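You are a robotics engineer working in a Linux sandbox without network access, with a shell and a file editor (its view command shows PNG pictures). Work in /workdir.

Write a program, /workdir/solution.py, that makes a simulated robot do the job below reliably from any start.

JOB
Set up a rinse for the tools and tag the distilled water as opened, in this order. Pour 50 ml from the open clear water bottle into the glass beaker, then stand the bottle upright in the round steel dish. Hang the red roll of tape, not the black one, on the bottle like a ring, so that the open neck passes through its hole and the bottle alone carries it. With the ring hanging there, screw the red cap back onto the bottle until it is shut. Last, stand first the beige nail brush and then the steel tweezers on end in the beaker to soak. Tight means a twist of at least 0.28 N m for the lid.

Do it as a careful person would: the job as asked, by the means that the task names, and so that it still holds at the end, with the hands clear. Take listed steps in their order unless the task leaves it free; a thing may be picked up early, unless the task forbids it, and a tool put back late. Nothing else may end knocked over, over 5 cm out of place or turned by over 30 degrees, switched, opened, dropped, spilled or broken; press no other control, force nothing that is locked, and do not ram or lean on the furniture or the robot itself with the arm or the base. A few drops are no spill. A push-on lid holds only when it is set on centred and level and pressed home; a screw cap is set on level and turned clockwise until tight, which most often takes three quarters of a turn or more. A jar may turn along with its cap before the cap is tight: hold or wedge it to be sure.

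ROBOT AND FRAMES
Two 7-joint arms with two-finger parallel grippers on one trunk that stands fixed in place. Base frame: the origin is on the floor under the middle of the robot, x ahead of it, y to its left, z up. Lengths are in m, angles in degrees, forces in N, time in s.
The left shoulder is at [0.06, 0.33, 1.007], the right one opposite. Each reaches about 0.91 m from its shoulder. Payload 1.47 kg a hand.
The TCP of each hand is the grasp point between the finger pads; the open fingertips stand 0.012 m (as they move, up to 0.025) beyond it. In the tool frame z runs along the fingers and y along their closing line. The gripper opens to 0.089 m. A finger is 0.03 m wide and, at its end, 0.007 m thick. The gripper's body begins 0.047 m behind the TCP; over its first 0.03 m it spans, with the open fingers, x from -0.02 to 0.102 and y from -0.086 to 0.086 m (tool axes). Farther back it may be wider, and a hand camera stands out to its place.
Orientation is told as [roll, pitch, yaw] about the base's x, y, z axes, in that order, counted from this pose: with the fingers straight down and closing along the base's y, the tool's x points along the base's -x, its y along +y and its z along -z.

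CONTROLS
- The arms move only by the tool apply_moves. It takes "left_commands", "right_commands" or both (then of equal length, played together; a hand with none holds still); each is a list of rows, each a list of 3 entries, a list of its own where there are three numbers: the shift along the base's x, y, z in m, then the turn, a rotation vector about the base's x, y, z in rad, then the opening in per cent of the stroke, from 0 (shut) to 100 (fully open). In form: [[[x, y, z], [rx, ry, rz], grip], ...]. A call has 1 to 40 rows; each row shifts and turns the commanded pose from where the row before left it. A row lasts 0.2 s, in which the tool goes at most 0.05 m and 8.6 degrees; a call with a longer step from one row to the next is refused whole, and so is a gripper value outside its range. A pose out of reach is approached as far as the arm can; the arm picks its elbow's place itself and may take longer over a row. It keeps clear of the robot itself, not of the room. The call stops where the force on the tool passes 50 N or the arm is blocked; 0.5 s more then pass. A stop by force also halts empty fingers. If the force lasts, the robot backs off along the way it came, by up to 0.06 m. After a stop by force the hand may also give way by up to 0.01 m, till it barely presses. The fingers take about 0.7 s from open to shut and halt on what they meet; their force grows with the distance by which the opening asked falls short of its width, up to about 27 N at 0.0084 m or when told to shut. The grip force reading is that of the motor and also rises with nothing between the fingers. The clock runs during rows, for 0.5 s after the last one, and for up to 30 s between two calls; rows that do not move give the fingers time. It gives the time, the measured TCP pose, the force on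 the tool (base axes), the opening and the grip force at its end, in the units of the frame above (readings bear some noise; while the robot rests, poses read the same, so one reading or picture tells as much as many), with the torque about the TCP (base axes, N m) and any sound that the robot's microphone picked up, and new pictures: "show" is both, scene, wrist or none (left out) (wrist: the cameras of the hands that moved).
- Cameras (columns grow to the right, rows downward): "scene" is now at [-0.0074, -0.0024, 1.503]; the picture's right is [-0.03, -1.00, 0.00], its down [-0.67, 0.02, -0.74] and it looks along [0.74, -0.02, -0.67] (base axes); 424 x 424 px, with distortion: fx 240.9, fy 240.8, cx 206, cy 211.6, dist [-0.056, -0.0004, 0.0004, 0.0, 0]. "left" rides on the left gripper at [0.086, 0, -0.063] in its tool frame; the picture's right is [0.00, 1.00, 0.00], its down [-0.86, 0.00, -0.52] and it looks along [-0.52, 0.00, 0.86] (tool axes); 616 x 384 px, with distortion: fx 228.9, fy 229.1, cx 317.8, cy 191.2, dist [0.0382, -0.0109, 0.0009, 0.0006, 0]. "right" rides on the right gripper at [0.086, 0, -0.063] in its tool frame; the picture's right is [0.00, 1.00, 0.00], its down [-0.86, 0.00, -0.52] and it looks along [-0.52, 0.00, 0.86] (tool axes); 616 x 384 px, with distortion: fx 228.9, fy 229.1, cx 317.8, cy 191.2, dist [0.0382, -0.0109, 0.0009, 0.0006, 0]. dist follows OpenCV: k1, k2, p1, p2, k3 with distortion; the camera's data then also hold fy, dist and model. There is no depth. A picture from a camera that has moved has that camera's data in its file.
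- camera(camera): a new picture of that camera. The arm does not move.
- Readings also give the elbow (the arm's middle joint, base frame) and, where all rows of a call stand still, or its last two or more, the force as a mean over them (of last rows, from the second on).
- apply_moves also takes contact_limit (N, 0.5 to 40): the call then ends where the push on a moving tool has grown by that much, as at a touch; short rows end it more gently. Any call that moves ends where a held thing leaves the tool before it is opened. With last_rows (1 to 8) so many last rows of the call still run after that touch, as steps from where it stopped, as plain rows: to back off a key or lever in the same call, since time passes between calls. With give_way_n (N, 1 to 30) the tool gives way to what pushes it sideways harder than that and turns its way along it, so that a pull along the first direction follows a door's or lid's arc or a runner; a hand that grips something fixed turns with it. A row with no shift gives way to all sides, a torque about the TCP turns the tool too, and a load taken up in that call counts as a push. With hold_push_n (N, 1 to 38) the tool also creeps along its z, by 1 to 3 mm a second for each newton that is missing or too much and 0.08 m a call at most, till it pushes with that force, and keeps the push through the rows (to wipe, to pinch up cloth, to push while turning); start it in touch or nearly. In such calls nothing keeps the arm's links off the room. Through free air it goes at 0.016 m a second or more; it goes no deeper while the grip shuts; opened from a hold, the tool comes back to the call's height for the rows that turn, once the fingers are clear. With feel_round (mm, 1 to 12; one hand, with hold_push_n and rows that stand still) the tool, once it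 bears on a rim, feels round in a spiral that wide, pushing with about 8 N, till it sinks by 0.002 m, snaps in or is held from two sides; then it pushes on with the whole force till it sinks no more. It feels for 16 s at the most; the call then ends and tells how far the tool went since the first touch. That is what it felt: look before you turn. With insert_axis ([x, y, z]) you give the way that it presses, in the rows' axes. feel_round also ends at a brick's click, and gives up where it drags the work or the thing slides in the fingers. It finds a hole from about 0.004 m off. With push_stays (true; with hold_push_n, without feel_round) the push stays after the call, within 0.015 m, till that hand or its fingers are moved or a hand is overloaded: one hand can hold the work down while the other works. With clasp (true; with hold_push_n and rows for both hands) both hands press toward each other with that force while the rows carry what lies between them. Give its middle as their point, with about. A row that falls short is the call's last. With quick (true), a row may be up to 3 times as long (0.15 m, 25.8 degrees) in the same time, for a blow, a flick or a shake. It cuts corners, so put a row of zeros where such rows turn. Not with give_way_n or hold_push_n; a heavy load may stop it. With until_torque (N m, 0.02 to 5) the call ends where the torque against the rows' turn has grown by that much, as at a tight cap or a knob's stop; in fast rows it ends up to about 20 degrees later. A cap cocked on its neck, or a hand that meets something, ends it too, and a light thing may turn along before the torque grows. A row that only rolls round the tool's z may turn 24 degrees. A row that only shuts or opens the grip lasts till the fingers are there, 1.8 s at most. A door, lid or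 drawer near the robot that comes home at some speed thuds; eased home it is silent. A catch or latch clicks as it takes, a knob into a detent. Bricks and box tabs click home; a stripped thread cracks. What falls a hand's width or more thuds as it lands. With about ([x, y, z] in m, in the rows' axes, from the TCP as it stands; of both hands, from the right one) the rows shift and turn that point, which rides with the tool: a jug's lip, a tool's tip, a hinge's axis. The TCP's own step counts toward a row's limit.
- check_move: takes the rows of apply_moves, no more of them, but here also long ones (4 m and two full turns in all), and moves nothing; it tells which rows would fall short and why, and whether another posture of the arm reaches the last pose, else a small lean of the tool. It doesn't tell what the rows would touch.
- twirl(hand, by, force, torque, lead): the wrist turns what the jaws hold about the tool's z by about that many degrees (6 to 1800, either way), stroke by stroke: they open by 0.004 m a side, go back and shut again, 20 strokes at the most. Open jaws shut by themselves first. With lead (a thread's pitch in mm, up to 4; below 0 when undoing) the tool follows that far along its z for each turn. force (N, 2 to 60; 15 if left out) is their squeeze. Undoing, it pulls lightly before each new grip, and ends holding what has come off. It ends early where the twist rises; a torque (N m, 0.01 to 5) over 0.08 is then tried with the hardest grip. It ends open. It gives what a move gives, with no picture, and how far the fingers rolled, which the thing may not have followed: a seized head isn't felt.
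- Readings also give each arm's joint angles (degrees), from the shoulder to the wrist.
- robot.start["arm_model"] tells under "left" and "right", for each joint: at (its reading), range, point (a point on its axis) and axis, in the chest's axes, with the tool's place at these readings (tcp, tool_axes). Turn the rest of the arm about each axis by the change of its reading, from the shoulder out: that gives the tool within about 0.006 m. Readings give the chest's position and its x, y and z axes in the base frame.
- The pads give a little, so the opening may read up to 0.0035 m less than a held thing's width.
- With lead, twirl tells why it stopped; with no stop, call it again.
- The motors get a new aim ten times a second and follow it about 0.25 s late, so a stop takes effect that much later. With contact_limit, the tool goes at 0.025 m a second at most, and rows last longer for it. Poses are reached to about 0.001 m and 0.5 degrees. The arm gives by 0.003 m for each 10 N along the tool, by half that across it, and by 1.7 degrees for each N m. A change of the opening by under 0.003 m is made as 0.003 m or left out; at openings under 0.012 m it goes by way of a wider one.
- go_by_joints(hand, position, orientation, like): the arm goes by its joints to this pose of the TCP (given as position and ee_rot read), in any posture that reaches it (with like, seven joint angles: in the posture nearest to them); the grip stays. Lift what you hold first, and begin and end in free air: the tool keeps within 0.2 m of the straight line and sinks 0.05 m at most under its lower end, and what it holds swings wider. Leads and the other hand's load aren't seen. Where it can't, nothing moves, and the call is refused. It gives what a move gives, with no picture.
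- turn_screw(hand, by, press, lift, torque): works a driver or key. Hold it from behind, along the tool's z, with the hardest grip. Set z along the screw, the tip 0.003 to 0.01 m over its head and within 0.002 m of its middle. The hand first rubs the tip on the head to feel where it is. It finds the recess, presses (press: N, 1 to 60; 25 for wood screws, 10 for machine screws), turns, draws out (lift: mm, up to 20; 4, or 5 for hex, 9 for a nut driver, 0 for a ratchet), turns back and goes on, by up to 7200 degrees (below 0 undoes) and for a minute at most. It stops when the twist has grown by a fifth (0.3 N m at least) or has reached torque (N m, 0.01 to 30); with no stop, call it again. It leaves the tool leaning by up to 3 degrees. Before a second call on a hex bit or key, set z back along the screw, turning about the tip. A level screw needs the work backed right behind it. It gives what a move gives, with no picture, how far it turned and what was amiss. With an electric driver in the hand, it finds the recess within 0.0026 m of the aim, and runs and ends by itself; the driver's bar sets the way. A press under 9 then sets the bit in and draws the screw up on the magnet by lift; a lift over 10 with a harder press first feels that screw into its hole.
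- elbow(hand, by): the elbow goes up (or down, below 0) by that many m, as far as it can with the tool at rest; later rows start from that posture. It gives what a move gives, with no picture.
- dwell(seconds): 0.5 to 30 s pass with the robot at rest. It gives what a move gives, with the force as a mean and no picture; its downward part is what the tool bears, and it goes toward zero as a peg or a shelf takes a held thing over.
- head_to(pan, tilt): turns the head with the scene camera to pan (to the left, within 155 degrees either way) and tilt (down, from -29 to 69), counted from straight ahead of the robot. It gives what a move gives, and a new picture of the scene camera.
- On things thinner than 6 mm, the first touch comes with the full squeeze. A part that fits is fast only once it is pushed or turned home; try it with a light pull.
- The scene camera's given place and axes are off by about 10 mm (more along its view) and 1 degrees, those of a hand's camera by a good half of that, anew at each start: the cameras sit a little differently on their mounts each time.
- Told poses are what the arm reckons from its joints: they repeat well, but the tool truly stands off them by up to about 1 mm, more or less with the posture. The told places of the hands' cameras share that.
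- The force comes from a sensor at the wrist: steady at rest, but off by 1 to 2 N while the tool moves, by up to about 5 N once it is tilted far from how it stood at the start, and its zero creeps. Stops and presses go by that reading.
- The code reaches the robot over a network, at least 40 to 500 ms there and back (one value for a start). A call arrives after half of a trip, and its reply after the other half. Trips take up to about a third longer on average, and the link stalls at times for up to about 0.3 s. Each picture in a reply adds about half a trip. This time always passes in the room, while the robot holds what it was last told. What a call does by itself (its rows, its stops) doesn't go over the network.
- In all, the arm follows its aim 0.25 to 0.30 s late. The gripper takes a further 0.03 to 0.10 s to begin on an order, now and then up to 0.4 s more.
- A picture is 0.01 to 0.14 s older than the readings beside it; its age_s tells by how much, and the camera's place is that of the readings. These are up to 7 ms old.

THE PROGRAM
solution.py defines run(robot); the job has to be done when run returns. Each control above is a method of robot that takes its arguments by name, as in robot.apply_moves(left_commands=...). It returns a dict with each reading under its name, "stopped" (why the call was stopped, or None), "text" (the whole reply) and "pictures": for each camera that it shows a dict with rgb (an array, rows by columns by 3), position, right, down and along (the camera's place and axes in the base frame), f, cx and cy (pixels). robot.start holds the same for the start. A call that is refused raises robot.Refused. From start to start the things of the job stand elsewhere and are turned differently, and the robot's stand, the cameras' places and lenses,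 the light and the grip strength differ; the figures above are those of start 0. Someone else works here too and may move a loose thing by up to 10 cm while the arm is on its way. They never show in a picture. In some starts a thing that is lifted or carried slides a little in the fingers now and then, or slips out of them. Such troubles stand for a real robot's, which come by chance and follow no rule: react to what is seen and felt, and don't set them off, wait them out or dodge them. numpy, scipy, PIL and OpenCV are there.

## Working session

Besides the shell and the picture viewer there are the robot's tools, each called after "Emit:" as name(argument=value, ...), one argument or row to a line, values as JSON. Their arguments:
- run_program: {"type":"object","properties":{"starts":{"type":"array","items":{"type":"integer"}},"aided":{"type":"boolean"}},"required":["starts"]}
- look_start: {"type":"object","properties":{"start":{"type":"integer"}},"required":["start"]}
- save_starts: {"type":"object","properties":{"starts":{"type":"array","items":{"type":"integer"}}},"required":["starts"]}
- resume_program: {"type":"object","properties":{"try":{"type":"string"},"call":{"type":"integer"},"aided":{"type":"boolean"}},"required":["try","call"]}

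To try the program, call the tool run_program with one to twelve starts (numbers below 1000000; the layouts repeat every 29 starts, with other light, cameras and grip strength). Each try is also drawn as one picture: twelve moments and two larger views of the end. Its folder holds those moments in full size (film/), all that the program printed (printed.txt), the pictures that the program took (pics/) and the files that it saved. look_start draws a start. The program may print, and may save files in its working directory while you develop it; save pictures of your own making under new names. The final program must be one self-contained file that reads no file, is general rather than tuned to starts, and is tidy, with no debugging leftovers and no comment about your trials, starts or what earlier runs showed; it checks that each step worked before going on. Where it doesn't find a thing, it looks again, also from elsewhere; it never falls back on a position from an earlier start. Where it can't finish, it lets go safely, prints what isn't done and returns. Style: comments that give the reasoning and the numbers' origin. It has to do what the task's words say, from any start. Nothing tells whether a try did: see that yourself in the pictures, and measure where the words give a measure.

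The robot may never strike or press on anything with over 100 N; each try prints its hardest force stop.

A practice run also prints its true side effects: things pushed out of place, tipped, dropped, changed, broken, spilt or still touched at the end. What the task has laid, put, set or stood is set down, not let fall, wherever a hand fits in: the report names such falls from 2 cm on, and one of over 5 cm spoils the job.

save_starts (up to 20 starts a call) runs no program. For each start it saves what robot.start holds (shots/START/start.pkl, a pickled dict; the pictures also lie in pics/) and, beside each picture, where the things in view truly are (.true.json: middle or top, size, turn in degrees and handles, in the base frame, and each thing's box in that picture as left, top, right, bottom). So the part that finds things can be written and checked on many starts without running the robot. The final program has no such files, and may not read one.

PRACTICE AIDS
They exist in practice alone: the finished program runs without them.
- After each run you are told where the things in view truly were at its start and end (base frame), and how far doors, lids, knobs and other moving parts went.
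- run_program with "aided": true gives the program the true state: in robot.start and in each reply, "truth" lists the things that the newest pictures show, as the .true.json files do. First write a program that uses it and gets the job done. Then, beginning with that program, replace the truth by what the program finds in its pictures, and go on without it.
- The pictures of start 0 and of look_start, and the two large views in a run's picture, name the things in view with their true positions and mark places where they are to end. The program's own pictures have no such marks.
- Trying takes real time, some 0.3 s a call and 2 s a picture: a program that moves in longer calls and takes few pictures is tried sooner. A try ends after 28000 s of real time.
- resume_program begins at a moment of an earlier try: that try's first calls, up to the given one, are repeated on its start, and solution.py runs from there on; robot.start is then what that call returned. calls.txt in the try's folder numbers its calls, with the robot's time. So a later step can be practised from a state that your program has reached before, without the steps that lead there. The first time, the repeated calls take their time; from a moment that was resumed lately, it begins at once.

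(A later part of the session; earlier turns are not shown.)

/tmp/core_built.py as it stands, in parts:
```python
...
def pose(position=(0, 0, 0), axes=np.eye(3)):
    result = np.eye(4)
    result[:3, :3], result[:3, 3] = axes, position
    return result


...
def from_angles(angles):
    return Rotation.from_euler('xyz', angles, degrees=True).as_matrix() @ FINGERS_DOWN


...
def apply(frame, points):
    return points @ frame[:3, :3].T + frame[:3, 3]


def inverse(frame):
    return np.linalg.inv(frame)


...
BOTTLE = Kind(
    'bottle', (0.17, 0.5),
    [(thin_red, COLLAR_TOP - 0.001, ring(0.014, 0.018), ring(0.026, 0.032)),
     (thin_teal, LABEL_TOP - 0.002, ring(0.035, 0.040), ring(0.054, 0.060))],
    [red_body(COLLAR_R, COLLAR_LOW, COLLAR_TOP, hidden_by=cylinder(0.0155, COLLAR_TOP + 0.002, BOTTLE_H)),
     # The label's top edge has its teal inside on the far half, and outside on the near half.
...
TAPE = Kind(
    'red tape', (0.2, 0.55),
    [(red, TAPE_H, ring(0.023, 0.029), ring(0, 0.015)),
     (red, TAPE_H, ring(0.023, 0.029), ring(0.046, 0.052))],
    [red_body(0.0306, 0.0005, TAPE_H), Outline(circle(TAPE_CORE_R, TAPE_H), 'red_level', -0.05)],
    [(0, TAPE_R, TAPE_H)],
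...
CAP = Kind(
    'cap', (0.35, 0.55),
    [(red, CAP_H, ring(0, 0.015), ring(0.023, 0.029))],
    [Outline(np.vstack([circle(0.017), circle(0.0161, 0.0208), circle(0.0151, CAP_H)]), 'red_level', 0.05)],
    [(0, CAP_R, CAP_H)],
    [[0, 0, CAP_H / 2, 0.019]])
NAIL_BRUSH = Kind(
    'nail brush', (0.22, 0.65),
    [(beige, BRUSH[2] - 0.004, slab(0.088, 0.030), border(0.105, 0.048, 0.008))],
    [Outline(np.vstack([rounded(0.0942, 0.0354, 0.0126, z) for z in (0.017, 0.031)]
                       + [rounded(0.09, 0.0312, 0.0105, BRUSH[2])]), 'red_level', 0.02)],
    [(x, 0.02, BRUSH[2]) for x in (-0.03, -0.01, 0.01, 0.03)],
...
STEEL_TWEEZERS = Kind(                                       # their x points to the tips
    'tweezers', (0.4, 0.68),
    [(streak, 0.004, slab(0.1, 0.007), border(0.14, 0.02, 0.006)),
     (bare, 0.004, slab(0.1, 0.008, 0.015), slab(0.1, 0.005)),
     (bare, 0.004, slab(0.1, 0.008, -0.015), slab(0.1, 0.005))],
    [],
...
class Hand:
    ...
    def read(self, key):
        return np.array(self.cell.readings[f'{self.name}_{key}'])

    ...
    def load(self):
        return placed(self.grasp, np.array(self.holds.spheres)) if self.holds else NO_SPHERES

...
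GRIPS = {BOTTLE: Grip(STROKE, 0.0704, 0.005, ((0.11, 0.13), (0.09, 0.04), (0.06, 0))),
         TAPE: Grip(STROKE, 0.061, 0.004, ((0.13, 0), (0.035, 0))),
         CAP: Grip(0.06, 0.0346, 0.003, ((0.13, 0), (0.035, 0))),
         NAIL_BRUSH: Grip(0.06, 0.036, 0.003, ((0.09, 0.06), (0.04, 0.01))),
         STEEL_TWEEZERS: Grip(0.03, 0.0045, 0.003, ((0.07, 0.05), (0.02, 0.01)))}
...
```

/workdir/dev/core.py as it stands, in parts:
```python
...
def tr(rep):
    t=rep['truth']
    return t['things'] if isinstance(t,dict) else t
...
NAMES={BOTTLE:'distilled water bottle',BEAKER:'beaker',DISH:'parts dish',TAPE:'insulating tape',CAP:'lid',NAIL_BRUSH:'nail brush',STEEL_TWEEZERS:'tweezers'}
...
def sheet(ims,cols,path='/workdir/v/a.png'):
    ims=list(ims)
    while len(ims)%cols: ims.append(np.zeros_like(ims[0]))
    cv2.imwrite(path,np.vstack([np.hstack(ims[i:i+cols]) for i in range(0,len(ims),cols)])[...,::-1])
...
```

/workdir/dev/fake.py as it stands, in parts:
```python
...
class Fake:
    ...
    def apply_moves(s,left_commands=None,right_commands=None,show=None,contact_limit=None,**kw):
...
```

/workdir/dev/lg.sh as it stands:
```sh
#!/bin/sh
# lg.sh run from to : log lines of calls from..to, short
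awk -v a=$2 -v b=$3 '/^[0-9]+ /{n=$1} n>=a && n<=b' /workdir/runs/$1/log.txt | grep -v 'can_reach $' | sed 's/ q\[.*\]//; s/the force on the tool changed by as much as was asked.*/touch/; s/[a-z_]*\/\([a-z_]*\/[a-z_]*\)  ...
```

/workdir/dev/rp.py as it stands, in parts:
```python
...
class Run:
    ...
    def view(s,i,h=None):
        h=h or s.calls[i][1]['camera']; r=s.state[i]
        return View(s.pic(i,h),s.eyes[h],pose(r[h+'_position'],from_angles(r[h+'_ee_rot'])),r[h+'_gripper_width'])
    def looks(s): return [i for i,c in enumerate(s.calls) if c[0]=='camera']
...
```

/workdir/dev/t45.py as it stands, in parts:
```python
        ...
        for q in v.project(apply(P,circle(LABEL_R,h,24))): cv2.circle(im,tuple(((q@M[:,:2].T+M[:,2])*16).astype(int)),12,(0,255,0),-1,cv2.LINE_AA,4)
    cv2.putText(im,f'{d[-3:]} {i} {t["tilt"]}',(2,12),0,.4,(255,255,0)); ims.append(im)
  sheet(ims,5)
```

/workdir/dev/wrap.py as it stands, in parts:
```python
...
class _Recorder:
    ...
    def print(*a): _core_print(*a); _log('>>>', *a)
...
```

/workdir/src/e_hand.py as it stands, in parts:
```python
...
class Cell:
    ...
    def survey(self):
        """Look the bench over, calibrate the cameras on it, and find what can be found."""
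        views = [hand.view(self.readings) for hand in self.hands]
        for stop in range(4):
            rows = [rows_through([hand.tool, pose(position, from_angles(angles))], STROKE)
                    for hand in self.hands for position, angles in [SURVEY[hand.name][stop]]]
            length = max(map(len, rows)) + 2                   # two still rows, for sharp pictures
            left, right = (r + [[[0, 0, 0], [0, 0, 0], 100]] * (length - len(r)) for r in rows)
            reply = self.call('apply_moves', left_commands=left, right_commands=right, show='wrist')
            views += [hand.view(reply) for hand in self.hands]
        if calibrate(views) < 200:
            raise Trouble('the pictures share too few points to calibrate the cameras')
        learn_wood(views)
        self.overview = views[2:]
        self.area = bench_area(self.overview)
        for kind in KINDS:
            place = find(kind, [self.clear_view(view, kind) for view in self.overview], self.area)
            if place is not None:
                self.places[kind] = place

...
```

Emit:
run_program(
  starts=[207,208,209,210,211,212,213,214],
  aided=true,
)

```text
start 207: the program ran to its end; ended at 535 s after 414 calls; force stops 0; side effects: brush on the floor; picture: runs/013_start207/film.png
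truly, at the start (base frame, m): distilled water bottle middle [0.565, -0.025, 0.871], turned 39.0 degrees; lab beaker middle [0.638, 0.092, 0.797], turned -173.0 degrees; parts dish top [0.578, 0.284, 0.764], turned 139.0 degrees; insulating tape middle [0.643, 0.546, 0.759], turned -106.0 degrees; nail brush middle [0.589, -0.452, 0.767], turned 150.0 degrees; tweezers middle [0.588, -0.33, 0.754], turned 59.0 degrees
truly, at the end (base frame, m): distilled water bottle middle [0.581, 0.28, 0.885], turned 55.0 degrees; lab beaker middle [0.638, 0.092, 0.797], turned -173.0 degrees; parts dish top [0.578, 0.284, 0.764], turned 139.0 degrees; insulating tape middle [0.581, 0.28, 0.975], turned 175.0 degrees; beaker top [0.636, 0.092, 0.754], turned -173.0 degrees; tweezers middle [0.588, -0.33, 0.754], turned 59.0 degrees; lid middle [0.581, 0.28, 1.0], turned 151.0 degrees; insulating tape middle [0.575, 0.46, 0.759], turned -90.0 degrees; steel parts dish middle [0.578, 0.284, 0.771], turned 139.0 degrees; soldering iron middle [0.772, 0.422, 0.788], turned -90.0 degrees; rechargeable battery middle [0.741, -0.484, 0.757], turned -76.0 degrees; rechargeable battery middle [0.748, -0.406, 0.757], turned -81.0 degrees; rechargeable battery middle [0.762, -0.445, 0.757], turned -98.0 degrees; iron stand middle [0.772, 0.418, 0.773], turned -90.0 degrees; second charger bay spring middle [0.796, -0.356, 0.784], slid to -0.0 (shut 0.0, open 0.004); rechargeable battery middle [0.756, -0.523, 0.757], turned -101.0 degrees
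truly, parts that move: soldering station switch turns from 0 (shut) to 44 (open) degrees: -0 at the start, -0 to -0 on the way, -0 at the end; copy socket jaw slides from 0 (shut) to 5 (open) mm: 0 at the start, 0 to 0 on the way, 0 at the end; tester dial turns from 0 (shut) to 180 (open) degrees: 0 at the start, 0 to 0 on the way, 0 at the end; write button slides from 0 (shut) to 3 (open) mm: -0 at the start, -0 to -0 on the way, -0 at the end; tester bay spring slides from 0 (shut) to 4 (open) mm: -0 at the start, -0 to -0 on the way, -0 at the end; check button slides from 0 (shut) to 3 (open) mm: -0 at the start, -0 to -0 on the way, -0 at the end; copy socket lever turns from 0 (shut) to 80 (open) degrees: 0 at the start, 0 to 0 on the way, 0 at the end; eraser timer dial turns from 0 (shut) to 270 (open) degrees: 0 at the start, 0 to 0 on the way, 0 at the end
pour 50 ml into the beaker: the beaker had been moved
pour 50 ml into the beaker: the beaker had been moved
pour 50 ml into the beaker: the beaker had been moved
pour 50 ml into the beaker: the beaker had been moved
pour 50 ml into the beaker: the beaker had been moved
pour 50 ml into the beaker: the beaker had been moved
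poured 49 ml
hang the red tape on the bottle: lost sight of the bottle
hang the red tape on the bottle: lost sight of the bottle
hang the red tape on the bottle: lost sight of the bottle
hang the red tape on the bottle: lost sight of the bottle
stand the nail brush in the beaker: the nail brush slipped out of the fingers
stand the nail brush in the beaker: found no nail brush anywhere
stand the nail brush in the beaker: found no nail brush anywhere
stand the nail brush in the beaker: found no nail brush anywhere
stand the nail brush in the beaker: found no nail brush anywhere
stand the nail brush in the beaker: found no nail brush anywhere
stand the nail brush in the beaker: found no nail brush anywhere
not done: stand the nail brush in the beaker; stand the tweezers in the beaker

start 208: the program ran to its end; ended at 309 s after 181 calls; force stops 0; side effects: none; picture: runs/013_start208/film.png
truly, at the start (base frame, m): distilled water bottle middle [0.594, -0.027, 0.871], turned -105.0 degrees; lab beaker middle [0.607, -0.194, 0.797], turned 9.0 degrees; parts dish top [0.665, 0.17, 0.764], turned -90.0 degrees; insulating tape middle [0.677, 0.324, 0.759], turned -172.0 degrees; nail brush middle [0.714, -0.285, 0.767], turned -81.0 degrees; beaker top [0.609, -0.194, 0.754], turned 9.0 degrees; tweezers middle [0.596, -0.114, 0.754], turned -161.0 degrees; lid middle [0.57, 0.07, 0.761], turned -90.0 degrees
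truly, at the end (base frame, m): distilled water bottle middle [0.666, 0.17, 0.885], turned -105.0 degrees; lab beaker middle [0.607, -0.194, 0.797], turned 9.0 degrees; insulating tape middle [0.666, 0.169, 0.975], turned -135.0 degrees; nail brush middle [0.607, -0.185, 0.801], turned -100.0 degrees; beaker top [0.609, -0.194, 0.754], turned 9.0 degrees; tweezers middle [0.603, -0.21, 0.814], turned -100.0 degrees; lid middle [0.666, 0.17, 1.0], turned 94.0 degrees; insulating tape middle [0.625, 0.41, 0.759], turned -90.0 degrees; soldering iron middle [0.823, 0.372, 0.788], turned -90.0 degrees; rechargeable battery middle [0.798, -0.456, 0.757], turned -81.0 degrees; rechargeable battery middle [0.791, -0.534, 0.757], turned -76.0 degrees; second charger bay spring middle [0.846, -0.406, 0.784], slid to -0.0 (shut 0.0, open 0.004); rechargeable battery middle [0.812, -0.495, 0.757], turned -98.0 degrees; first charger bay spring middle [0.846, -0.364, 0.784], slid to -0.0 (shut 0.0, open 0.004); soldering station switch middle [0.887, 0.496, 0.82], turned to -0.0 degrees (shut 0.0, open 44.0); iron stand middle [0.822, 0.367, 0.773], turned -90.0 degrees
truly, parts that move: soldering station switch turns from 0 (shut) to 44 (open) degrees: -0 at the start, -0 to -0 on the way, -0 at the end; copy socket jaw slides from 0 (shut) to 5 (open) mm: 0 at the start, 0 to 0 on the way, 0 at the end; tester bay spring slides from 0 (shut) to 4 (open) mm: -0 at the start, -0 to -0 on the way, -0 at the end; second charger bay spring slides from 0 (shut) to 4 (open) mm: -0 at the start, -0 to -0 on the way, -0 at the end; tester dial turns from 0 (shut) to 180 (open) degrees: 0 at the start, 0 to 0 on the way, 0 at the end; copy socket lever turns from 0 (shut) to 80 (open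) degrees: 0 at the start, 0 to 0 on the way, 0 at the end; fume fan switch turns from 0 (shut) to 44 (open) degrees: -0 at the start, -0 to -0 on the way, -0 at the end; eraser timer dial turns from 0 (shut) to 270 (open) degrees: 0 at the start, 0 to 0 on the way, 0 at the end
poured 55 ml
done

start 209: the program ran to its end; ended at 300 s after 179 calls; force stops 0; side effects: none; picture: runs/013_start209/film.png
truly, at the start (base frame, m): distilled water bottle middle [0.559, -0.009, 0.871], turned 107.0 degrees; lab beaker middle [0.721, -0.216, 0.797], turned 83.0 degrees; parts dish top [0.665, 0.22, 0.764], turned -90.0 degrees; insulating tape middle [0.658, 0.349, 0.759], turned 99.0 degrees; nail brush middle [0.688, -0.467, 0.767], turned 56.0 degrees; beaker top [0.721, -0.214, 0.754], turned 83.0 degrees; tweezers middle [0.608, -0.321, 0.754], turned 74.0 degrees
truly, at the end (base frame, m): distilled water bottle middle [0.666, 0.219, 0.885], turned 106.0 degrees; lab beaker middle [0.72, -0.216, 0.797], turned 85.0 degrees; insulating tape middle [0.665, 0.219, 0.975], turned 76.0 degrees; nail brush middle [0.724, -0.211, 0.801], turned -124.0 degrees; beaker top [0.72, -0.214, 0.754], turned 85.0 degrees; tweezers middle [0.711, -0.238, 0.814], turned 59.0 degrees; lid middle [0.666, 0.219, 1.0], turned 52.0 degrees; insulating tape middle [0.625, 0.46, 0.759], turned -90.0 degrees; soldering iron middle [0.823, 0.422, 0.788], turned -90.0 degrees; steel parts dish middle [0.665, 0.22, 0.771], turned -90.0 degrees; rechargeable battery middle [0.791, -0.484, 0.757], turned -76.0 degrees; rechargeable battery middle [0.798, -0.406, 0.757], turned -81.0 degrees; rechargeable battery middle [0.812, -0.445, 0.757], turned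 -98.0 degrees; rechargeable battery middle [0.806, -0.523, 0.757], turned -101.0 degrees; iron stand middle [0.822, 0.417, 0.773], turned -90.0 degrees; second charger bay spring middle [0.846, -0.356, 0.784], slid to -0.0 (shut 0.0, open 0.004)
truly, parts that move: soldering station switch turns from 0 (shut) to 44 (open) degrees: -0 at the start, -0 to -0 on the way, -0 at the end; copy socket jaw slides from 0 (shut) to 5 (open) mm: 0 at the start, 0 to 0 on the way, 0 at the end; tester dial turns from 0 (shut) to 180 (open) degrees: 0 at the start, 0 to 0 on the way, 0 at the end; tester bay spring slides from 0 (shut) to 4 (open) mm: -0 at the start, -0 to -0 on the way, -0 at the end; copy socket lever turns from 0 (shut) to 80 (open) degrees: 0 at the start, 0 to 0 on the way, 0 at the end; write button slides from 0 (shut) to 3 (open) mm: -0 at the start, -0 to -0 on the way, -0 at the end; check button slides from 0 (shut) to 3 (open) mm: -0 at the start, -0 to -0 on the way, -0 at the end; fume fan switch turns from 0 (shut) to 44 (open) degrees: -0 at the start, -0 to -0 on the way, -0 at the end
poured 50 ml
done

start 210: the program ran to its end; ended at 538 s after 300 calls; force stops 0; side effects: none; picture: runs/013_start210/film.png
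truly, at the start (base frame, m): distilled water bottle middle [0.685, 0.06, 0.871], turned -135.0 degrees; lab beaker middle [0.552, -0.054, 0.797], turned -38.0 degrees; parts dish top [0.665, 0.22, 0.764], turned -90.0 degrees; insulating tape middle [0.626, 0.557, 0.759], turned -130.0 degrees; nail brush middle [0.603, -0.191, 0.767], turned 47.0 degrees; tweezers middle [0.556, -0.5, 0.754], turned 53.0 degrees
truly, at the end (base frame, m): distilled water bottle middle [0.667, 0.22, 0.885], turned -175.0 degrees; lab beaker middle [0.551, -0.053, 0.797], turned -37.0 degrees; parts dish top [0.665, 0.22, 0.764], turned -90.0 degrees; insulating tape middle [0.667, 0.22, 0.975], turned -85.0 degrees; nail brush middle [0.594, -0.117, 0.767], turned -92.0 degrees; beaker top [0.552, -0.054, 0.754], turned -37.0 degrees; tweezers middle [0.556, -0.5, 0.754], turned 53.0 degrees; lid middle [0.667, 0.22, 1.0], turned 155.0 degrees; insulating tape middle [0.625, 0.46, 0.759], turned -90.0 degrees; soldering iron middle [0.823, 0.422, 0.788], turned -90.0 degrees; steel parts dish middle [0.665, 0.22, 0.771], turned -90.0 degrees; rechargeable battery middle [0.791, -0.484, 0.757], turned -76.0 degrees; rechargeable battery middle [0.798, -0.406, 0.757], turned -81.0 degrees; rechargeable battery middle [0.812, -0.445, 0.757], turned -98.0 degrees; iron stand middle [0.822, 0.417, 0.773], turned -90.0 degrees; rechargeable battery middle [0.806, -0.523, 0.757], turned -101.0 degrees
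truly, parts that move: soldering station switch turns from 0 (shut) to 44 (open) degrees: -0 at the start, -0 to -0 on the way, -0 at the end; copy socket jaw slides from 0 (shut) to 5 (open) mm: 0 at the start, 0 to 0 on the way, 0 at the end; tester dial turns from 0 (shut) to 180 (open) degrees: 0 at the start, 0 to 0 on the way, 0 at the end; tester bay spring slides from 0 (shut) to 4 (open) mm: -0 at the start, -0 to -0 on the way, -0 at the end; check button slides from 0 (shut) to 3 (open) mm: -0 at the start, -0 to -0 on the way, -0 at the end; eraser timer dial turns from 0 (shut) to 270 (open) degrees: 0 at the start, 0 to 0 on the way, 0 at the end; fume fan switch turns from 0 (shut) to 44 (open) degrees: -0 at the start, -0 to -0 on the way, -0 at the end; temperature dial turns from 0 (shut) to 270 (open) degrees: 0 at the start, 0 to 0 on the way, 0 at the end
poured 51 ml
stand the nail brush in the beaker: the nail brush slipped out of the fingers
stand the nail brush in the beaker: found no nail brush anywhere
stand the nail brush in the beaker: found no nail brush anywhere
stand the nail brush in the beaker: found no nail brush anywhere
stand the nail brush in the beaker: found no nail brush anywhere
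stand the nail brush in the beaker: found no nail brush anywhere
stand the nail brush in the beaker: found no nail brush anywhere
not done: stand the nail brush in the beaker; stand the tweezers in the beaker

start 211: the program ran to its end; ended at 308 s after 184 calls; force stops 0; side effects: none; picture: runs/013_start211/film.png
truly, at the start (base frame, m): distilled water bottle middle [0.681, 0.039, 0.871], turned 18.0 degrees; lab beaker middle [0.64, -0.087, 0.797], turned 5.0 degrees; parts dish top [0.568, 0.272, 0.764], turned 85.0 degrees; insulating tape middle [0.538, 0.565, 0.759], turned -29.0 degrees; nail brush middle [0.68, -0.348, 0.767], turned -157.0 degrees; tweezers middle [0.549, -0.351, 0.754], turned -175.0 degrees
truly, at the end (base frame, m): distilled water bottle middle [0.573, 0.271, 0.885], turned 52.0 degrees; lab beaker middle [0.64, -0.087, 0.797], turned 5.0 degrees; parts dish top [0.568, 0.272, 0.764], turned 85.0 degrees; insulating tape middle [0.573, 0.271, 0.975], turned -98.0 degrees; nail brush middle [0.649, -0.081, 0.801], turned 47.0 degrees; beaker top [0.642, -0.087, 0.754], turned 5.0 degrees; tweezers middle [0.622, -0.103, 0.814], turned 85.0 degrees; lid middle [0.573, 0.271, 1.0], turned 169.0 degrees; insulating tape middle [0.625, 0.46, 0.759], turned -90.0 degrees; steel parts dish middle [0.568, 0.272, 0.771], turned 85.0 degrees; soldering iron middle [0.823, 0.422, 0.788], turned -90.0 degrees; rechargeable battery middle [0.791, -0.484, 0.757], turned -76.0 degrees; rechargeable battery middle [0.798, -0.406, 0.757], turned -81.0 degrees; rechargeable battery middle [0.812, -0.445, 0.757], turned -98.0 degrees; rechargeable battery middle [0.806, -0.523, 0.757], turned -101.0 degrees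; iron stand middle [0.822, 0.417, 0.773], turned -90.0 degrees
truly, parts that move: soldering station switch turns from 0 (shut) to 44 (open) degrees: -0 at the start, -0 to -0 on the way, -0 at the end; copy socket jaw slides from 0 (shut) to 5 (open) mm: 0 at the start, 0 to 0 on the way, 0 at the end; tester dial turns from 0 (shut) to 180 (open) degrees: 0 at the start, 0 to 0 on the way, 0 at the end; tester bay spring slides from 0 (shut) to 4 (open) mm: -0 at the start, -0 to -0 on the way, -0 at the end; eraser timer dial turns from 0 (shut) to 270 (open) degrees: 0 at the start, 0 to 0 on the way, 0 at the end; copy socket lever turns from 0 (shut) to 80 (open) degrees: 0 at the start, 0 to 0 on the way, 0 at the end; check button slides from 0 (shut) to 3 (open) mm: -0 at the start, -0 to -0 on the way, -0 at the end; temperature dial turns from 0 (shut) to 270 (open) degrees: 0 at the start, 0 to 0 on the way, 0 at the end
poured 49 ml
done

start 212: the program ran to its end; ended at 335 s after 199 calls; force stops 0; side effects: none; picture: runs/013_start212/film.png
truly, at the start (base frame, m): distilled water bottle middle [0.621, -0.031, 0.871], turned -87.0 degrees; lab beaker middle [0.696, -0.131, 0.797], turned -85.0 degrees; parts dish top [0.633, 0.213, 0.764], turned 101.0 degrees; insulating tape middle [0.753, 0.376, 0.759], turned 86.0 degrees; nail brush middle [0.726, -0.51, 0.767], turned -160.0 degrees; beaker top [0.696, -0.133, 0.754], turned -85.0 degrees; tweezers middle [0.615, -0.496, 0.754], turned 120.0 degrees
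truly, at the end (base frame, m): distilled water bottle middle [0.637, 0.213, 0.885], turned -65.0 degrees; lab beaker middle [0.696, -0.131, 0.797], turned -85.0 degrees; parts dish top [0.633, 0.213, 0.764], turned 101.0 degrees; insulating tape middle [0.638, 0.213, 0.975], turned 115.0 degrees; nail brush middle [0.701, -0.125, 0.801], turned 66.0 degrees; beaker top [0.696, -0.133, 0.754], turned -85.0 degrees; tweezers middle [0.683, -0.155, 0.814], turned 80.0 degrees; lid middle [0.637, 0.213, 1.0], turned 154.0 degrees; insulating tape middle [0.675, 0.41, 0.759], turned -90.0 degrees; steel parts dish middle [0.633, 0.213, 0.771], turned 101.0 degrees; soldering iron middle [0.873, 0.372, 0.788], turned -90.0 degrees; rechargeable battery middle [0.848, -0.456, 0.757], turned -81.0 degrees
truly, parts that move: copy socket jaw slides from 0 (shut) to 5 (open) mm: 0 at the start, 0 to 0 on the way, 0 at the end; tester bay spring slides from 0 (shut) to 4 (open) mm: -0 at the start, -0 to -0 on the way, -0 at the end; copy socket lever turns from 0 (shut) to 80 (open) degrees: 0 at the start, 0 to 0 on the way, 0 at the end; tester dial turns from 0 (shut) to 180 (open) degrees: 0 at the start, 0 to 0 on the way, 0 at the end; write button slides from 0 (shut) to 3 (open) mm: -0 at the start, -0 to -0 on the way, -0 at the end; check button slides from 0 (shut) to 3 (open) mm: -0 at the start, -0 to -0 on the way, -0 at the end; eraser timer dial turns from 0 (shut) to 270 (open) degrees: 0 at the start, 0 to 0 on the way, 0 at the end; eraser drawer slides from 0 (shut) to 100 (open) mm: 0 at the start, 0 to 0 on the way, 0 at the end
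poured 52 ml
stand the tweezers in the beaker: lost sight of the tweezers
done

start 213: the program ran to its end; ended at 343 s after 177 calls; force stops 0; side effects: none; picture: runs/013_start213/film.png
truly, at the start (base frame, m): distilled water bottle middle [0.645, -0.04, 0.871], turned -133.0 degrees; lab beaker middle [0.686, -0.255, 0.797], turned 112.0 degrees; parts dish top [0.615, 0.17, 0.764], turned -90.0 degrees; insulating tape middle [0.513, 0.524, 0.759], turned -163.0 degrees; nail brush middle [0.501, -0.362, 0.767], turned 159.0 degrees; beaker top [0.685, -0.253, 0.754], turned 112.0 degrees; tweezers middle [0.483, -0.114, 0.754], turned -100.0 degrees
truly, at the end (base frame, m): distilled water bottle middle [0.615, 0.167, 0.885], turned -129.0 degrees; lab beaker middle [0.686, -0.255, 0.797], turned 112.0 degrees; insulating tape middle [0.615, 0.167, 0.975], turned -159.0 degrees; nail brush middle [0.687, -0.247, 0.801], turned -105.0 degrees; beaker top [0.685, -0.253, 0.754], turned 112.0 degrees; tweezers middle [0.673, -0.272, 0.813], turned 17.0 degrees; lid middle [0.615, 0.167, 1.0], turned 153.0 degrees; insulating tape middle [0.575, 0.41, 0.759], turned -90.0 degrees; soldering iron middle [0.773, 0.372, 0.788], turned -90.0 degrees; rechargeable battery middle [0.748, -0.456, 0.757], turned -81.0 degrees; second charger bay spring middle [0.796, -0.406, 0.784], slid to -0.0 (shut 0.0, open 0.004); rechargeable battery middle [0.741, -0.534, 0.757], turned -76.0 degrees; first charger bay spring middle [0.796, -0.364, 0.784], slid to -0.0 (shut 0.0, open 0.004); rechargeable battery middle [0.762, -0.495, 0.757], turned -98.0 degrees; iron stand middle [0.772, 0.367, 0.773], turned -90.0 degrees; rechargeable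 battery middle [0.756, -0.573, 0.757], turned -101.0 degrees
truly, parts that move: soldering station switch turns from 0 (shut) to 44 (open) degrees: -0 at the start, -0 to -0 on the way, -0 at the end; temperature dial turns from 0 (shut) to 270 (open) degrees: 0 at the start, 0 to 0 on the way, 0 at the end; copy socket jaw slides from 0 (shut) to 5 (open) mm: 0 at the start, 0 to 0 on the way, 0 at the end; copy socket lever turns from 0 (shut) to 80 (open) degrees: 0 at the start, 0 to 0 on the way, 0 at the end; write button slides from 0 (shut) to 3 (open) mm: -0 at the start, -0 to -0 on the way, -0 at the end; first charger bay spring slides from 0 (shut) to 4 (open) mm: -0 at the start, -0 to -0 on the way, -0 at the end; fume fan switch turns from 0 (shut) to 44 (open) degrees: -0 at the start, -0 to -0 on the way, -0 at the end; second charger bay spring slides from 0 (shut) to 4 (open) mm: -0 at the start, -0 to -0 on the way, -0 at the end
poured 51 ml
done

start 214: the program ran to its end; ended at 318 s after 194 calls; force stops 0; side effects: none; picture: runs/013_start214/film.png
truly, at the start (base frame, m): distilled water bottle middle [0.637, 0.005, 0.871], turned 38.0 degrees; lab beaker middle [0.71, -0.276, 0.797], turned 122.0 degrees; parts dish top [0.665, 0.22, 0.764], turned -90.0 degrees; insulating tape middle [0.526, 0.463, 0.759], turned 78.0 degrees; nail brush middle [0.612, -0.347, 0.767], turned -85.0 degrees; beaker top [0.709, -0.274, 0.754], turned 122.0 degrees; tweezers middle [0.621, -0.142, 0.754], turned -90.0 degrees
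truly, at the end (base frame, m): distilled water bottle middle [0.666, 0.216, 0.885], turned 45.0 degrees; lab beaker middle [0.71, -0.276, 0.797], turned 122.0 degrees; parts dish top [0.665, 0.22, 0.764], turned -90.0 degrees; insulating tape middle [0.666, 0.215, 0.976], turned 61.0 degrees; nail brush middle [0.713, -0.282, 0.801], turned -61.0 degrees; beaker top [0.709, -0.274, 0.754], turned 122.0 degrees; tweezers middle [0.694, -0.266, 0.808], turned 44.0 degrees; lid middle [0.666, 0.216, 1.0], turned 64.0 degrees; insulating tape middle [0.625, 0.46, 0.759], turned -90.0 degrees; soldering iron middle [0.823, 0.422, 0.788], turned -90.0 degrees; rechargeable battery middle [0.791, -0.484, 0.757], turned -76.0 degrees; steel parts dish middle [0.665, 0.22, 0.771], turned -90.0 degrees; rechargeable battery middle [0.798, -0.406, 0.757], turned -81.0 degrees; rechargeable battery middle [0.812, -0.445, 0.757], turned -98.0 degrees; rechargeable battery middle [0.806, -0.523, 0.757], turned -101.0 degrees; iron stand middle [0.822, 0.417, 0.773], turned -90.0 degrees
truly, parts that move: soldering station switch turns from 0 (shut) to 44 (open) degrees: -0 at the start, -0 to -0 on the way, -0 at the end; copy socket jaw slides from 0 (shut) to 5 (open) mm: 0 at the start, 0 to 0 on the way, 0 at the end; tester dial turns from 0 (shut) to 180 (open) degrees: 0 at the start, 0 to 0 on the way, 0 at the end; tester bay spring slides from 0 (shut) to 4 (open) mm: -0 at the start, -0 to -0 on the way, -0 at the end; check button slides from 0 (shut) to 3 (open) mm: -0 at the start, -0 to -0 on the way, -0 at the end; copy socket lever turns from 0 (shut) to 80 (open) degrees: 0 at the start, 0 to 0 on the way, 0 at the end; write button slides from 0 (shut) to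 3 (open) mm: -0 at the start, -0 to -0 on the way, -0 at the end; first charger bay spring slides from 0 (shut) to 4 (open) mm: -0 at the start, -0 to -0 on the way, -0 at the end
poured 53 ml
stand the tweezers in the beaker: the tweezers did not come down to the floor of the beaker
done
```

```bash
cd /workdir; for s in 013_start207 013_start210 012_start204; do n=$(grep -B12 'brush slipped' runs/$s/log.txt | grep -E '^[0-9]+ ' | tail -1 | cut -d' ' -f1); echo == $s $n; W=190 dev/lg.sh $s $((n-6)) $((n+4)); done
```

```text
== 013_start207 239
233 0.0 persist/soak_brush/soak/reach_for/look right
      fit nail brush 0.98 at (590.2,-448.6,767.0) lean 0.0 d(-0.3,-0.2,0.0) err (1.2,3.4,0.0)
234 344.3 persist/soak_brush/soak/reach_for/touch r (624.8,-470.1,777.6) x^87.9 w60.0 F[-0.2,0.0,0.0]
235 346.1 persist/soak_brush/soak/take/seize/move r (624.7,-469.7,777.7) x^87.8 w36.0 F[0.0,-0.2,0.1]
236 348.0 persist/soak_brush/soak/take/back_out/move r (625.0,-469.7,897.7) x^87.8 w36.0 F[-0.3,-0.1,-0.6]
237 0.0 persist/soak_brush/soak/lift/look right
      TRUE nail brush (589.0,-452.0,767.0) -> (589.0,-450.0,887.0) yaw 152.0 tilt 0
      fit nail brush 0.78 at (590.5,-448.6,887.0) lean 0.0 d(-0.0,0.0,0.0) err (1.5,1.4,0.0)
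      fit nail brush 0.85 at (593.2,-448.6,890.1) lean 0.0 d(2.7,-0.0,3.1) err (4.2,1.4,3.1)
      fit nail brush 0.94 at (594.2,-449.3,890.6) lean 0.8 d(3.9,-0.8,3.6) err (5.2,0.7,3.6)
239 353.3 persist/soak_brush/go/move r (526.5,-60.5,941.1) x^16.2 w0.0 F[0.2,0.3,-1.5] STOP stopped in row 20 (right hand): the held thing left the tool; the commanded pose is now the measur
>>> stand the nail brush in the beaker: the nail brush slipped out of the fingers
240 354.3 persist/release/move r (526.7,-60.8,941.3) x^16.2 w20.0 F[0.0,0.2,-1.6]
242 357.2 persist/soak_brush/soak/take/reach_for/where/go/move r (522.7,-55.1,996.6) x^65.2 w88.7 F[0.0,-0.2,-0.4]
243 0.0 persist/soak_brush/soak/take/reach_for/watch/look right
      TRUE nail brush (589.0,-450.0,887.0) -> (315.0,25.0,17.0) yaw -135.0 tilt 77
      cand nail brush [0.18, 0.14, 0.13]
== 013_start210 149
143 0.0 persist/soak_brush/soak/reach_for/look right
      fit nail brush 0.99 at (603.5,-188.9,767.0) lean 0.0 d(-0.2,-0.5,0.0) err (0.5,2.1,0.0)
      fit beaker 0.92 at (550.1,-50.1,845.0) lean 0.0 d(-4.0,0.5,0.0) err (-2.9,4.9,-0.0)
      fit beaker 1.00 at (550.5,-50.2,845.0) lean 0.0 d(-3.6,0.5,0.0) err (-2.5,4.8,-0.0)
      fit beaker 0.92 at (550.2,-50.1,845.0) lean 0.0 d(-3.9,0.5,0.0) err (-2.8,4.9,-0.0)
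      fit beaker 0.92 at (550.2,-50.1,845.0) lean 0.0 d(-3.9,0.5,0.0) err (-2.8,4.9,-0.0)
      fit beaker 0.92 at (550.2,-50.1,845.0) lean 0.0 d(-3.9,0.5,0.0) err (-2.8,4.9,-0.0)
      fit beaker 0.92 at (550.3,-50.1,845.0) lean 0.0 d(-3.9,0.5,0.0) err (-2.7,4.9,-0.0)
      fit beaker 0.92 at (550.2,-50.1,845.0) lean 0.0 d(-4.0,0.5,0.0) err (-2.8,4.9,-0.0)
      fit beaker 1.00 at (550.5,-50.2,845.0) lean 0.0 d(-3.6,0.5,0.0) err (-2.5,4.8,-0.0)
      fit beaker 0.92 at (553.8,-50.1,845.0) lean 0.0 d(-0.4,0.5,-0.0) err (0.8,4.9,-0.0)
      fit beaker 0.92 at (547.7,-49.1,845.0) lean 0.0 d(-6.5,1.5,0.0) err (-5.3,5.9,-0.0)
      fit beaker 0.92 at (550.3,-50.2,845.0) lean 0.0 d(-3.8,0.5,0.0) err (-2.7,4.8,-0.0)
      fit beaker 0.92 at (550.3,-50.1,845.0) lean 0.0 d(-3.9,0.5,0.0) err (-2.7,4.9,-0.0)
144 294.4 persist/soak_brush/soak/reach_for/touch r (571.2,-223.5,781.2) x^50.0 w59.6 F[1.0,-2.3,1.7]
145 295.9 persist/soak_brush/soak/take/seize/move r (571.0,-223.6,781.3) x^49.9 w36.0 F[0.8,-2.3,1.8]
146 298.1 persist/soak_brush/soak/take/back_out/move r (570.8,-223.9,901.6) x^50.0 w36.0 F[0.8,-2.6,1.1]
147 0.0 persist/soak_brush/soak/lift/look right
      TRUE nail brush (603.0,-191.0,767.0) -> (602.0,-191.0,887.0) yaw 46.0 tilt 0
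      fit nail brush 0.92 at (603.3,-189.2,887.2) lean 0.1 d(-0.0,0.0,0.0) err (1.3,1.8,0.2)
      fit nail brush 1.00 at (603.0,-188.5,888.5) lean 0.1 d(-0.3,0.7,1.3) err (1.0,2.5,1.5)
      fit nail brush 1.00 at (603.0,-188.5,888.6) lean 0.3 d(-0.3,0.7,1.4) err (1.0,2.5,1.6)
149 302.3 persist/soak_brush/go/move r (539.1,-158.4,941.5) x^80.6 w0.0 F[0.1,-1.6,1.7] STOP stopped in row 10 (right hand): the held thing left the tool; the commanded pose is now the measu
>>> stand the nail brush in the beaker: the nail brush slipped out of the fingers
150 303.7 persist/release/move r (539.1,-158.3,941.5) x^80.5 w20.0 F[0.1,-1.2,1.6]
152 306.7 persist/soak_brush/soak/take/reach_for/where/go/move r (561.3,-145.1,996.3) x^65.0 w88.8 F[1.2,-2.0,0.5]
153 0.0 persist/soak_brush/soak/take/reach_for/watch/look right
      TRUE nail brush (602.0,-191.0,887.0) -> (594.0,-117.0,767.0) yaw -92.0 tilt 180
      cand nail brush [0.2, 0.15, 0.14]
== 012_start204 299
293 530.7 persist/soak_brush/soak/take/go/move r (481.3,-423.0,919.0) x^59.9 w60.0 F[-0.3,0.2,0.0]
294 0.0 persist/soak_brush/soak/reach_for/look right
      fit nail brush 1.00 at (568.4,-401.5,767.0) lean 0.0 d(-0.9,-2.2,0.0) err (-1.6,-2.5,-0.0)
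      fit beaker 0.91 at (540.8,-202.6,845.0) lean 0.0 d(0.6,-4.7,-0.0) err (-1.2,-5.6,-0.0)
295 532.6 persist/soak_brush/soak/reach_for/move r (504.6,-419.5,826.0) x^59.9 w60.0 F[-0.4,0.1,0.1]
296 0.0 persist/soak_brush/soak/reach_for/look right
      fit nail brush 1.00 at (568.6,-401.2,767.0) lean 0.0 d(0.2,0.3,-0.0) err (-1.4,-2.2,-0.0)
      fit beaker 0.00 at (540.2,-197.9,845.0) lean 0.0 d(0.0,0.0,0.0) err (-1.8,-0.9,-0.0)
      cand beaker [0.05, 0.03, 0.02]
297 535.8 persist/soak_brush/soak/reach_for/touch r (523.7,-413.3,781.4) x^59.9 w60.0 F[-0.8,-0.1,0.1]
298 537.6 persist/soak_brush/soak/take/seize/move r (523.7,-413.4,781.5) x^59.9 w36.0 F[-0.8,0.0,0.2]
299 539.2 persist/soak_brush/soak/take/back_out/move r (522.9,-413.2,888.8) x^60.2 w0.0 F[-0.5,0.0,-0.2] STOP stopped in row 6 (right hand): the held thing left the tool; the commanded pose 
>>> stand the nail brush in the beaker: the nail brush slipped out of the fingers
300 540.3 persist/release/move r (522.9,-413.7,889.1) x^60.1 w19.9 F[-0.5,-0.1,0.0]
302 543.0 persist/soak_brush/soak/take/reach_for/where/go/move r (560.1,-413.1,996.4) x^65.0 w88.8 F[-0.2,-0.2,0.0]
303 0.0 persist/soak_brush/soak/take/reach_for/watch/look right
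      TRUE nail brush (570.0,-399.0,767.0) -> (559.0,-404.0,767.0) yaw -166.0 tilt 0
      cand nail brush [0.68, 0.34, 0.27]
      fit nail brush 1.00 at (558.1,-405.6,767.0) lean 0.0 d(0.1,0.4,0.0) err (-0.9,-1.6,0.0)
      fit nail brush 0.42 at (586.9,-398.4,767.0) lean 0.0 d(-11.1,-0.4,0.0) err (27.9,5.6,0.0)
      fit nail brush 0.45 at (530.8,-412.5,767.0) lean 0.0 d(10.8,7.5,-0.0) err (-28.2,-8.5,-0.0)
```

```bash
cd /workdir/dev; export OMP_NUM_THREADS=1 OPENBLAS_NUM_THREADS=1; cat > t48.py <<'E'
# true in-hand slides between looks (tool axes, mm), and gravity in tool axes
from rp import *
MID={BOTTLE:.1215,TAPE:.0095,CAP:.011,NAIL_BRUSH:.017,STEEL_TWEEZERS:.0045}
for d in sorted(glob.glob('/workdir/runs/'+sys.argv[1])):
    calls=pickle.load(open(d+'/calls.pkl','rb')); log=open(d+'/log.txt').read().split('\n'); who={int(l.split()[0]):l.split()[2] for l in log if l[:1].isdigit() and len(l.split())>2}
    last={}; chain=None; cur={}; out=[]
    def truth(r,k):
        tt=[t for t in tr(r) if t['name']==NAMES[k] and not(k is TAPE and t['yaw']==-90.0)] if r.get('pictures') and 'truth' in r else []
        return tt[0] if tt else None
    for i,(n,a,r) in enumerate(calls):
        if not isinstance(r,dict): continue
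        cur={**cur,**r}
        tool=lambda h:pose(cur[h+'_position'],from_angles(cur[h+'_ee_rot']))
        if chain is None:
            for k in MID:
                t=truth(r,k)
                if t: last[k]=np.array(t['centre'])
        if '/seize/' in who.get(i,'') and ('take' in who[i] or 'lift' in who[i]):
            h='left' if 'left_commands' in a else 'right'; w=r[h+'_gripper_width']; T=tool(h)
            for k in MID:
                if k in last and abs(w-GRIPS[k].width)<.003 and np.linalg.norm((last[k]-T[:3,3])[:2])<.07: chain=[k,h,apply(inverse(T),last[k]),w,i]; out.append(f'| {k.name[:4]}')
        elif chain:
            k,h,g,w,i0=chain
            if abs(cur[h+'_gripper_width']-w)>.004 or 'twirl'==n:
                if 'left the tool' in (r.get('stopped') or ''): out.append(f'OUT@{i}')
                chain=None
            elif truth(r,k):
                now=apply(inverse(tool(h)),np.array(truth(r,k)['centre'])); e=(now-g)*1000; chain[2]=now
                if np.hypot(e[0],e[2])>3.5: out.append(f'@{i}({e[0]:.0f},{e[2]:.0f})')
    print(d[-12:],*out)
E
python3 t48.py '01[0-9]*'
```

```text
010_start101 | bott
010_start109 | bott
010_start113 | bott
010_start116
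011_start205 | bott | red  | cap | nail | twee
011_start206 | bott @32(-1,-6) | red  @117(0,4) | cap | nail
011_start207 | bott @30(-4,-1) | red  | cap | nail @193(-4,-1)
011_start208 | bott | red  | cap | nail
012_start203 | bott | red  | cap | nail | twee
012_start204 | bott | bott @124(1,-5) | bott @163(-3,2) @229(0,-9) | red  | cap | nail OUT@299 | nail | twee | twee
012_start205 | bott | red  | cap | nail | twee
012_start206 | bott @73(1,-8) | red  @93(-0,8) | cap | nail
013_start207 | bott | red  | red  | cap | nail OUT@239
013_start208 | bott | red  | cap | nail | twee
013_start209 | bott | red  | cap | nail | twee
013_start210 | bott | red  | cap | nail OUT@149
013_start211 | bott | red  | cap | nail | twee
013_start212 | bott | red  | cap | nail | twee
013_start213 | bott | red  | cap | nail | twee
013_start214 | bott | red  | cap | nail | twee
```

```bash
cd /workdir/dev; export OMP_NUM_THREADS=1 OPENBLAS_NUM_THREADS=1; cat > t49.py <<'E'
from rp import *
ims=[]
for d,I in (('013_start207',(237,)),('013_start210',(147,153)),('013_start208',None),('013_start209',None),('013_start211',None)):
    R=Run(d); log=open(R.d+'/log.txt').read().split('\n'); who={int(l.split()[0]):l.split()[2] for l in log if l[:1].isdigit() and len(l.split())>2}
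    for i in I or [i for i in R.looks() if 'soak_brush/soak/lift' in who[i]]:
        im=R.view(i).rgb[:,110:510].copy(); cv2.putText(im,f'{d[-3:]} {i}',(2,12),0,.4,(255,255,0)); ims.append(im)
sheet(ims,3)
R=Run('013_start210'); print(R.calls[149][2]['text'][:900]); print(np.array([r[0]+r[1] for r in R.calls[149][1]['right_commands']])[:12]*[1000,1000,1000,57,57,57])
R=Run('013_start207'); print(R.calls[239][2]['stopped']); print(np.array([r[0]+r[1] for r in R.calls[239][1]['right_commands']])*[1000,1000,1000,57,57,57])
E
python3 t49.py
```

```text
t: 302.3
left_position: [0.5594, 0.4402, 1.0999]
left_ee_rot: [0.0, 0.7, -179.7]
left_ft_force: [-0.1, 0.0, 0.1]
left_torque: [0.02, 0.0, 0.0]
left_gripper_width: 0.0604
left_finger_force: 0.1
left_joint angles: [39.0, 11.3, -58.4, 87.3, 9.9, 86.0, -19.2]
left_elbow: [0.154, 0.312, 1.289]
right_position: [0.5391, -0.1584, 0.9415]
right_ee_rot: [28.6, 9.4, -82.1]
right_ft_force: [0.1, -1.6, 1.7]
right_torque: [0.15, 0.12, 0.11]
right_gripper_width: 0.0
right_finger_force: 21.1
right_joint angles: [39.1, -6.1, -19.8, 140.5, 2.9, 15.4, -79.2]
right_elbow: [0.085, -0.333, 1.3042]
right joints allow a turn about the tool's z of: [260.0, -100.0]
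chest position: [-0.0001, 0.0, 1.007]
chest axes: [[1.0, 0.0, 0.0], [0.0, 1.0, 0.0001], [0.0, -0.0001, 1.0]]
head pan, tilt: [-1.3, 45.0]
stopped in row 10 (right hand): the held thing left the tool; the commanded pose is now the measured one
[[-1.69  3.48  2.16 -1.98 -0.86  1.98]
 [-3.39  6.95  4.31 -3.96 -1.72  3.96]
 [-3.39  6.95  4.31 -3.96 -1.72  3.96]
 [-3.39  6.95  4.31 -3.96 -1.72  3.96]
 [-3.39  6.95  4.31 -3.96 -1.72  3.96]
 [-3.39  6.95  4.31 -3.96 -1.72  3.96]
 [-3.39  6.95  4.31 -3.96 -1.72  3.96]
 [-3.39  6.95  4.31 -3.96 -1.72  3.96]
 [-3.39  6.95  4.31 -3.96 -1.72  3.96]
 [-3.39  6.95  4.31 -3.96 -1.72  3.96]
 [-3.39  6.95  4.31 -3.96 -1.72  3.96]
 [-3.39  6.95  4.31 -3.96 -1.72  3.96]]
stopped in row 20 (right hand): the held thing left the tool; the commanded pose is now the measured one
[[-2.6  10.77  1.13  0.93 -2.01  1.82]
 [-5.2  21.53  2.26  1.86 -4.01  3.63]
 [-5.2  21.53  2.26  1.86 -4.01  3.63]
 [-5.2  21.53  2.26  1.86 -4.01  3.63]
 [-5.2  21.53  2.26  1.86 -4.01  3.63]
 [-5.2  21.53  2.26  1.86 -4.01  3.63]
 [-5.2  21.53  2.26  1.86 -4.01  3.63]
 [-5.2  21.53  2.26  1.86 -4.01  3.63]
 [-5.2  21.53  2.26  1.86 -4.01  3.63]
 [-5.2  21.53  2.26  1.86 -4.01  3.63]
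 [-5.2  21.53  2.26  1.86 -4.01  3.63]
 [-5.2  21.53  2.26  1.86 -4.01  3.63]
 [-5.2  21.53  2.26  1.86 -4.01  3.63]
 [-5.2  21.53  2.26  1.86 -4.01  3.63]
 [-5.2  21.53  2.26  1.86 -4.01  3.63]
 [-5.2  21.53  2.26  1.86 -4.01  3.63]
 [-5.2  21.53  2.26  1.86 -4.01  3.63]
 [-5.2  21.53  2.26  1.86 -4.01  3.63]
 [-5.2  21.53  2.26  1.86 -4.01  3.63]
 [-5.2  21.53  2.26  1.86 -4.01  3.63]
 [-5.2  21.53  2.26  1.86 -4.01  3.63]
 [-5.2  21.53  2.26  1.86 -4.01  3.63]
 [-5.2  21.53  2.26  1.86 -4.01  3.63]
 [-2.6  10.77  1.13  0.93 -2.01  1.82]]
```

View /workdir/v/a.png

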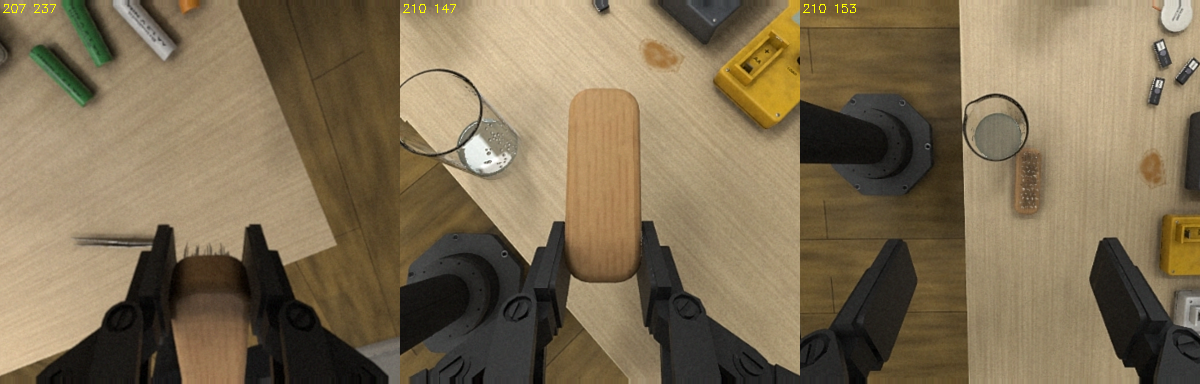

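```bash
cd /workdir/dev; export OMP_NUM_THREADS=1; cat > mk_e1.py <<'E'
import pickle,sys,numpy as np
C=pickle.load(open('/workdir/runs/013_start210/calls.pkl','rb'))
seq=[(C[i][0],C[i][1]) for i in (145,146,149)]
d=float(sys.argv[1]); chunk=int(sys.argv[2])
open('/workdir/solution.py','w').write(f'''
import numpy as np
SEQ={seq!r}
def show(tag,r):
    T=r.get('truth') or []; T=T['things'] if isinstance(T,dict) else T
    b=[t for t in T if t['name']=='nail brush']
    print(tag,r['t'],r['right_position'],r['right_gripper_width'],r['right_finger_force'],(r['stopped'] or '')[:60],[(t['centre'],t['yaw'],t['tilt']) for t in b] if r.get('pictures') else '')
def run(robot):
    d={d}
    if d: show('in',robot.apply_moves(right_commands=[[[d*.68/3,d*.73/3,0],[0,0,0],67.4]]*3))
    for n,a in SEQ[:2]: show(n,robot.apply_moves(**a,show='wrist'))
    rows=SEQ[2][1]['right_commands']
    for i in range(0,len(rows),{chunk}):
        r=robot.apply_moves(right_commands=rows[i:i+{chunk}],show='wrist'); show(i,r)
        if r['stopped']: break
''')
E
python3 mk_e1.py 0.025 40; grep -n '^14[3-6]' ../runs/013_start210/calls.txt | cut -c1-120
```

```text
143:143 290.8 s camera
144:144 294.4 s apply_moves
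145:145 295.9 s apply_moves
146:146 298.1 s apply_moves
```

Emit:
resume_program(
  try="013_start210",
  call=144,
  aided=true,
)

```text
start 210: the program ran to its end; ended at 307 s after 4 calls; force stops 0; side effects: brush is still touched; picture: runs/014_start210/film.png
truly, at the start (base frame, m): distilled water bottle middle [0.685, 0.06, 0.871], turned -135.0 degrees; lab beaker middle [0.552, -0.054, 0.797], turned -38.0 degrees; parts dish top [0.665, 0.22, 0.764], turned -90.0 degrees; insulating tape middle [0.626, 0.557, 0.759], turned -130.0 degrees; nail brush middle [0.603, -0.191, 0.767], turned 47.0 degrees; tweezers middle [0.556, -0.5, 0.754], turned 53.0 degrees
truly, at the end (base frame, m): distilled water bottle middle [0.667, 0.22, 0.885], turned -175.0 degrees; lab beaker middle [0.552, -0.054, 0.797], turned -38.0 degrees; parts dish top [0.665, 0.22, 0.764], turned -90.0 degrees; insulating tape middle [0.667, 0.22, 0.975], turned -85.0 degrees; nail brush middle [0.556, -0.03, 0.996], turned 1.0 degrees; tweezers middle [0.556, -0.5, 0.754], turned 53.0 degrees; lid middle [0.667, 0.22, 1.0], turned 155.0 degrees; insulating tape middle [0.625, 0.46, 0.759], turned -90.0 degrees; memory chip middle [0.779, 0.011, 0.753], turned -102.0 degrees; steel parts dish middle [0.665, 0.22, 0.771], turned -90.0 degrees; memory chip middle [0.784, 0.062, 0.753], turned -66.0 degrees; soldering iron middle [0.823, 0.422, 0.788], turned -90.0 degrees; memory chip middle [0.822, 0.038, 0.753], turned -128.0 degrees; solder wick middle [0.795, 0.114, 0.754], turned -115.0 degrees; copy socket jaw middle [0.869, -0.073, 0.79], slid to 0.0 (shut 0.0, open 0.005); iron stand middle [0.822, 0.417, 0.773], turned -90.0 degrees
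truly, parts that move: soldering station switch turns from 0 (shut) to 44 (open) degrees: -0 at the start, -0 to -0 on the way, -0 at the end; copy socket jaw slides from 0 (shut) to 5 (open) mm: 0 at the start, 0 to 0 on the way, 0 at the end; tester dial turns from 0 (shut) to 180 (open) degrees: 0 at the start, 0 to 0 on the way, 0 at the end; check button slides from 0 (shut) to 3 (open) mm: -0 at the start, -0 to -0 on the way, -0 at the end; write button slides from 0 (shut) to 3 (open) mm: -0 at the start, -0 to -0 on the way, -0 at the end; eraser timer dial turns from 0 (shut) to 270 (open) degrees: 0 at the start, 0 to 0 on the way, 0 at the end; fume fan switch turns from 0 (shut) to 44 (open) degrees: -0 at the start, -0 to -0 on the way, -0 at the end; temperature dial turns from 0 (shut) to 270 (open) degrees: 0 at the start, 0 to 0 on the way, 0 at the end
in 295.9 [0.5877, -0.2048, 0.7818] 0.0596 0.0  
apply_moves 297.5 [0.5876, -0.2049, 0.7811] 0.036 25.6  [([0.602, -0.19, 0.767], 47.0, 0)]
apply_moves 299.9 [0.5877, -0.2055, 0.9016] 0.036 26.3  [([0.602, -0.19, 0.887], 47.0, 0)]
0 306.4 [0.503, -0.0299, 1.0091] 0.0364 25.8  [([0.556, -0.03, 0.996], 1.0, 144)]
```

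```bash
cd /workdir/dev; python3 mk_e1.py 0 3
```

```text
(no output)
```

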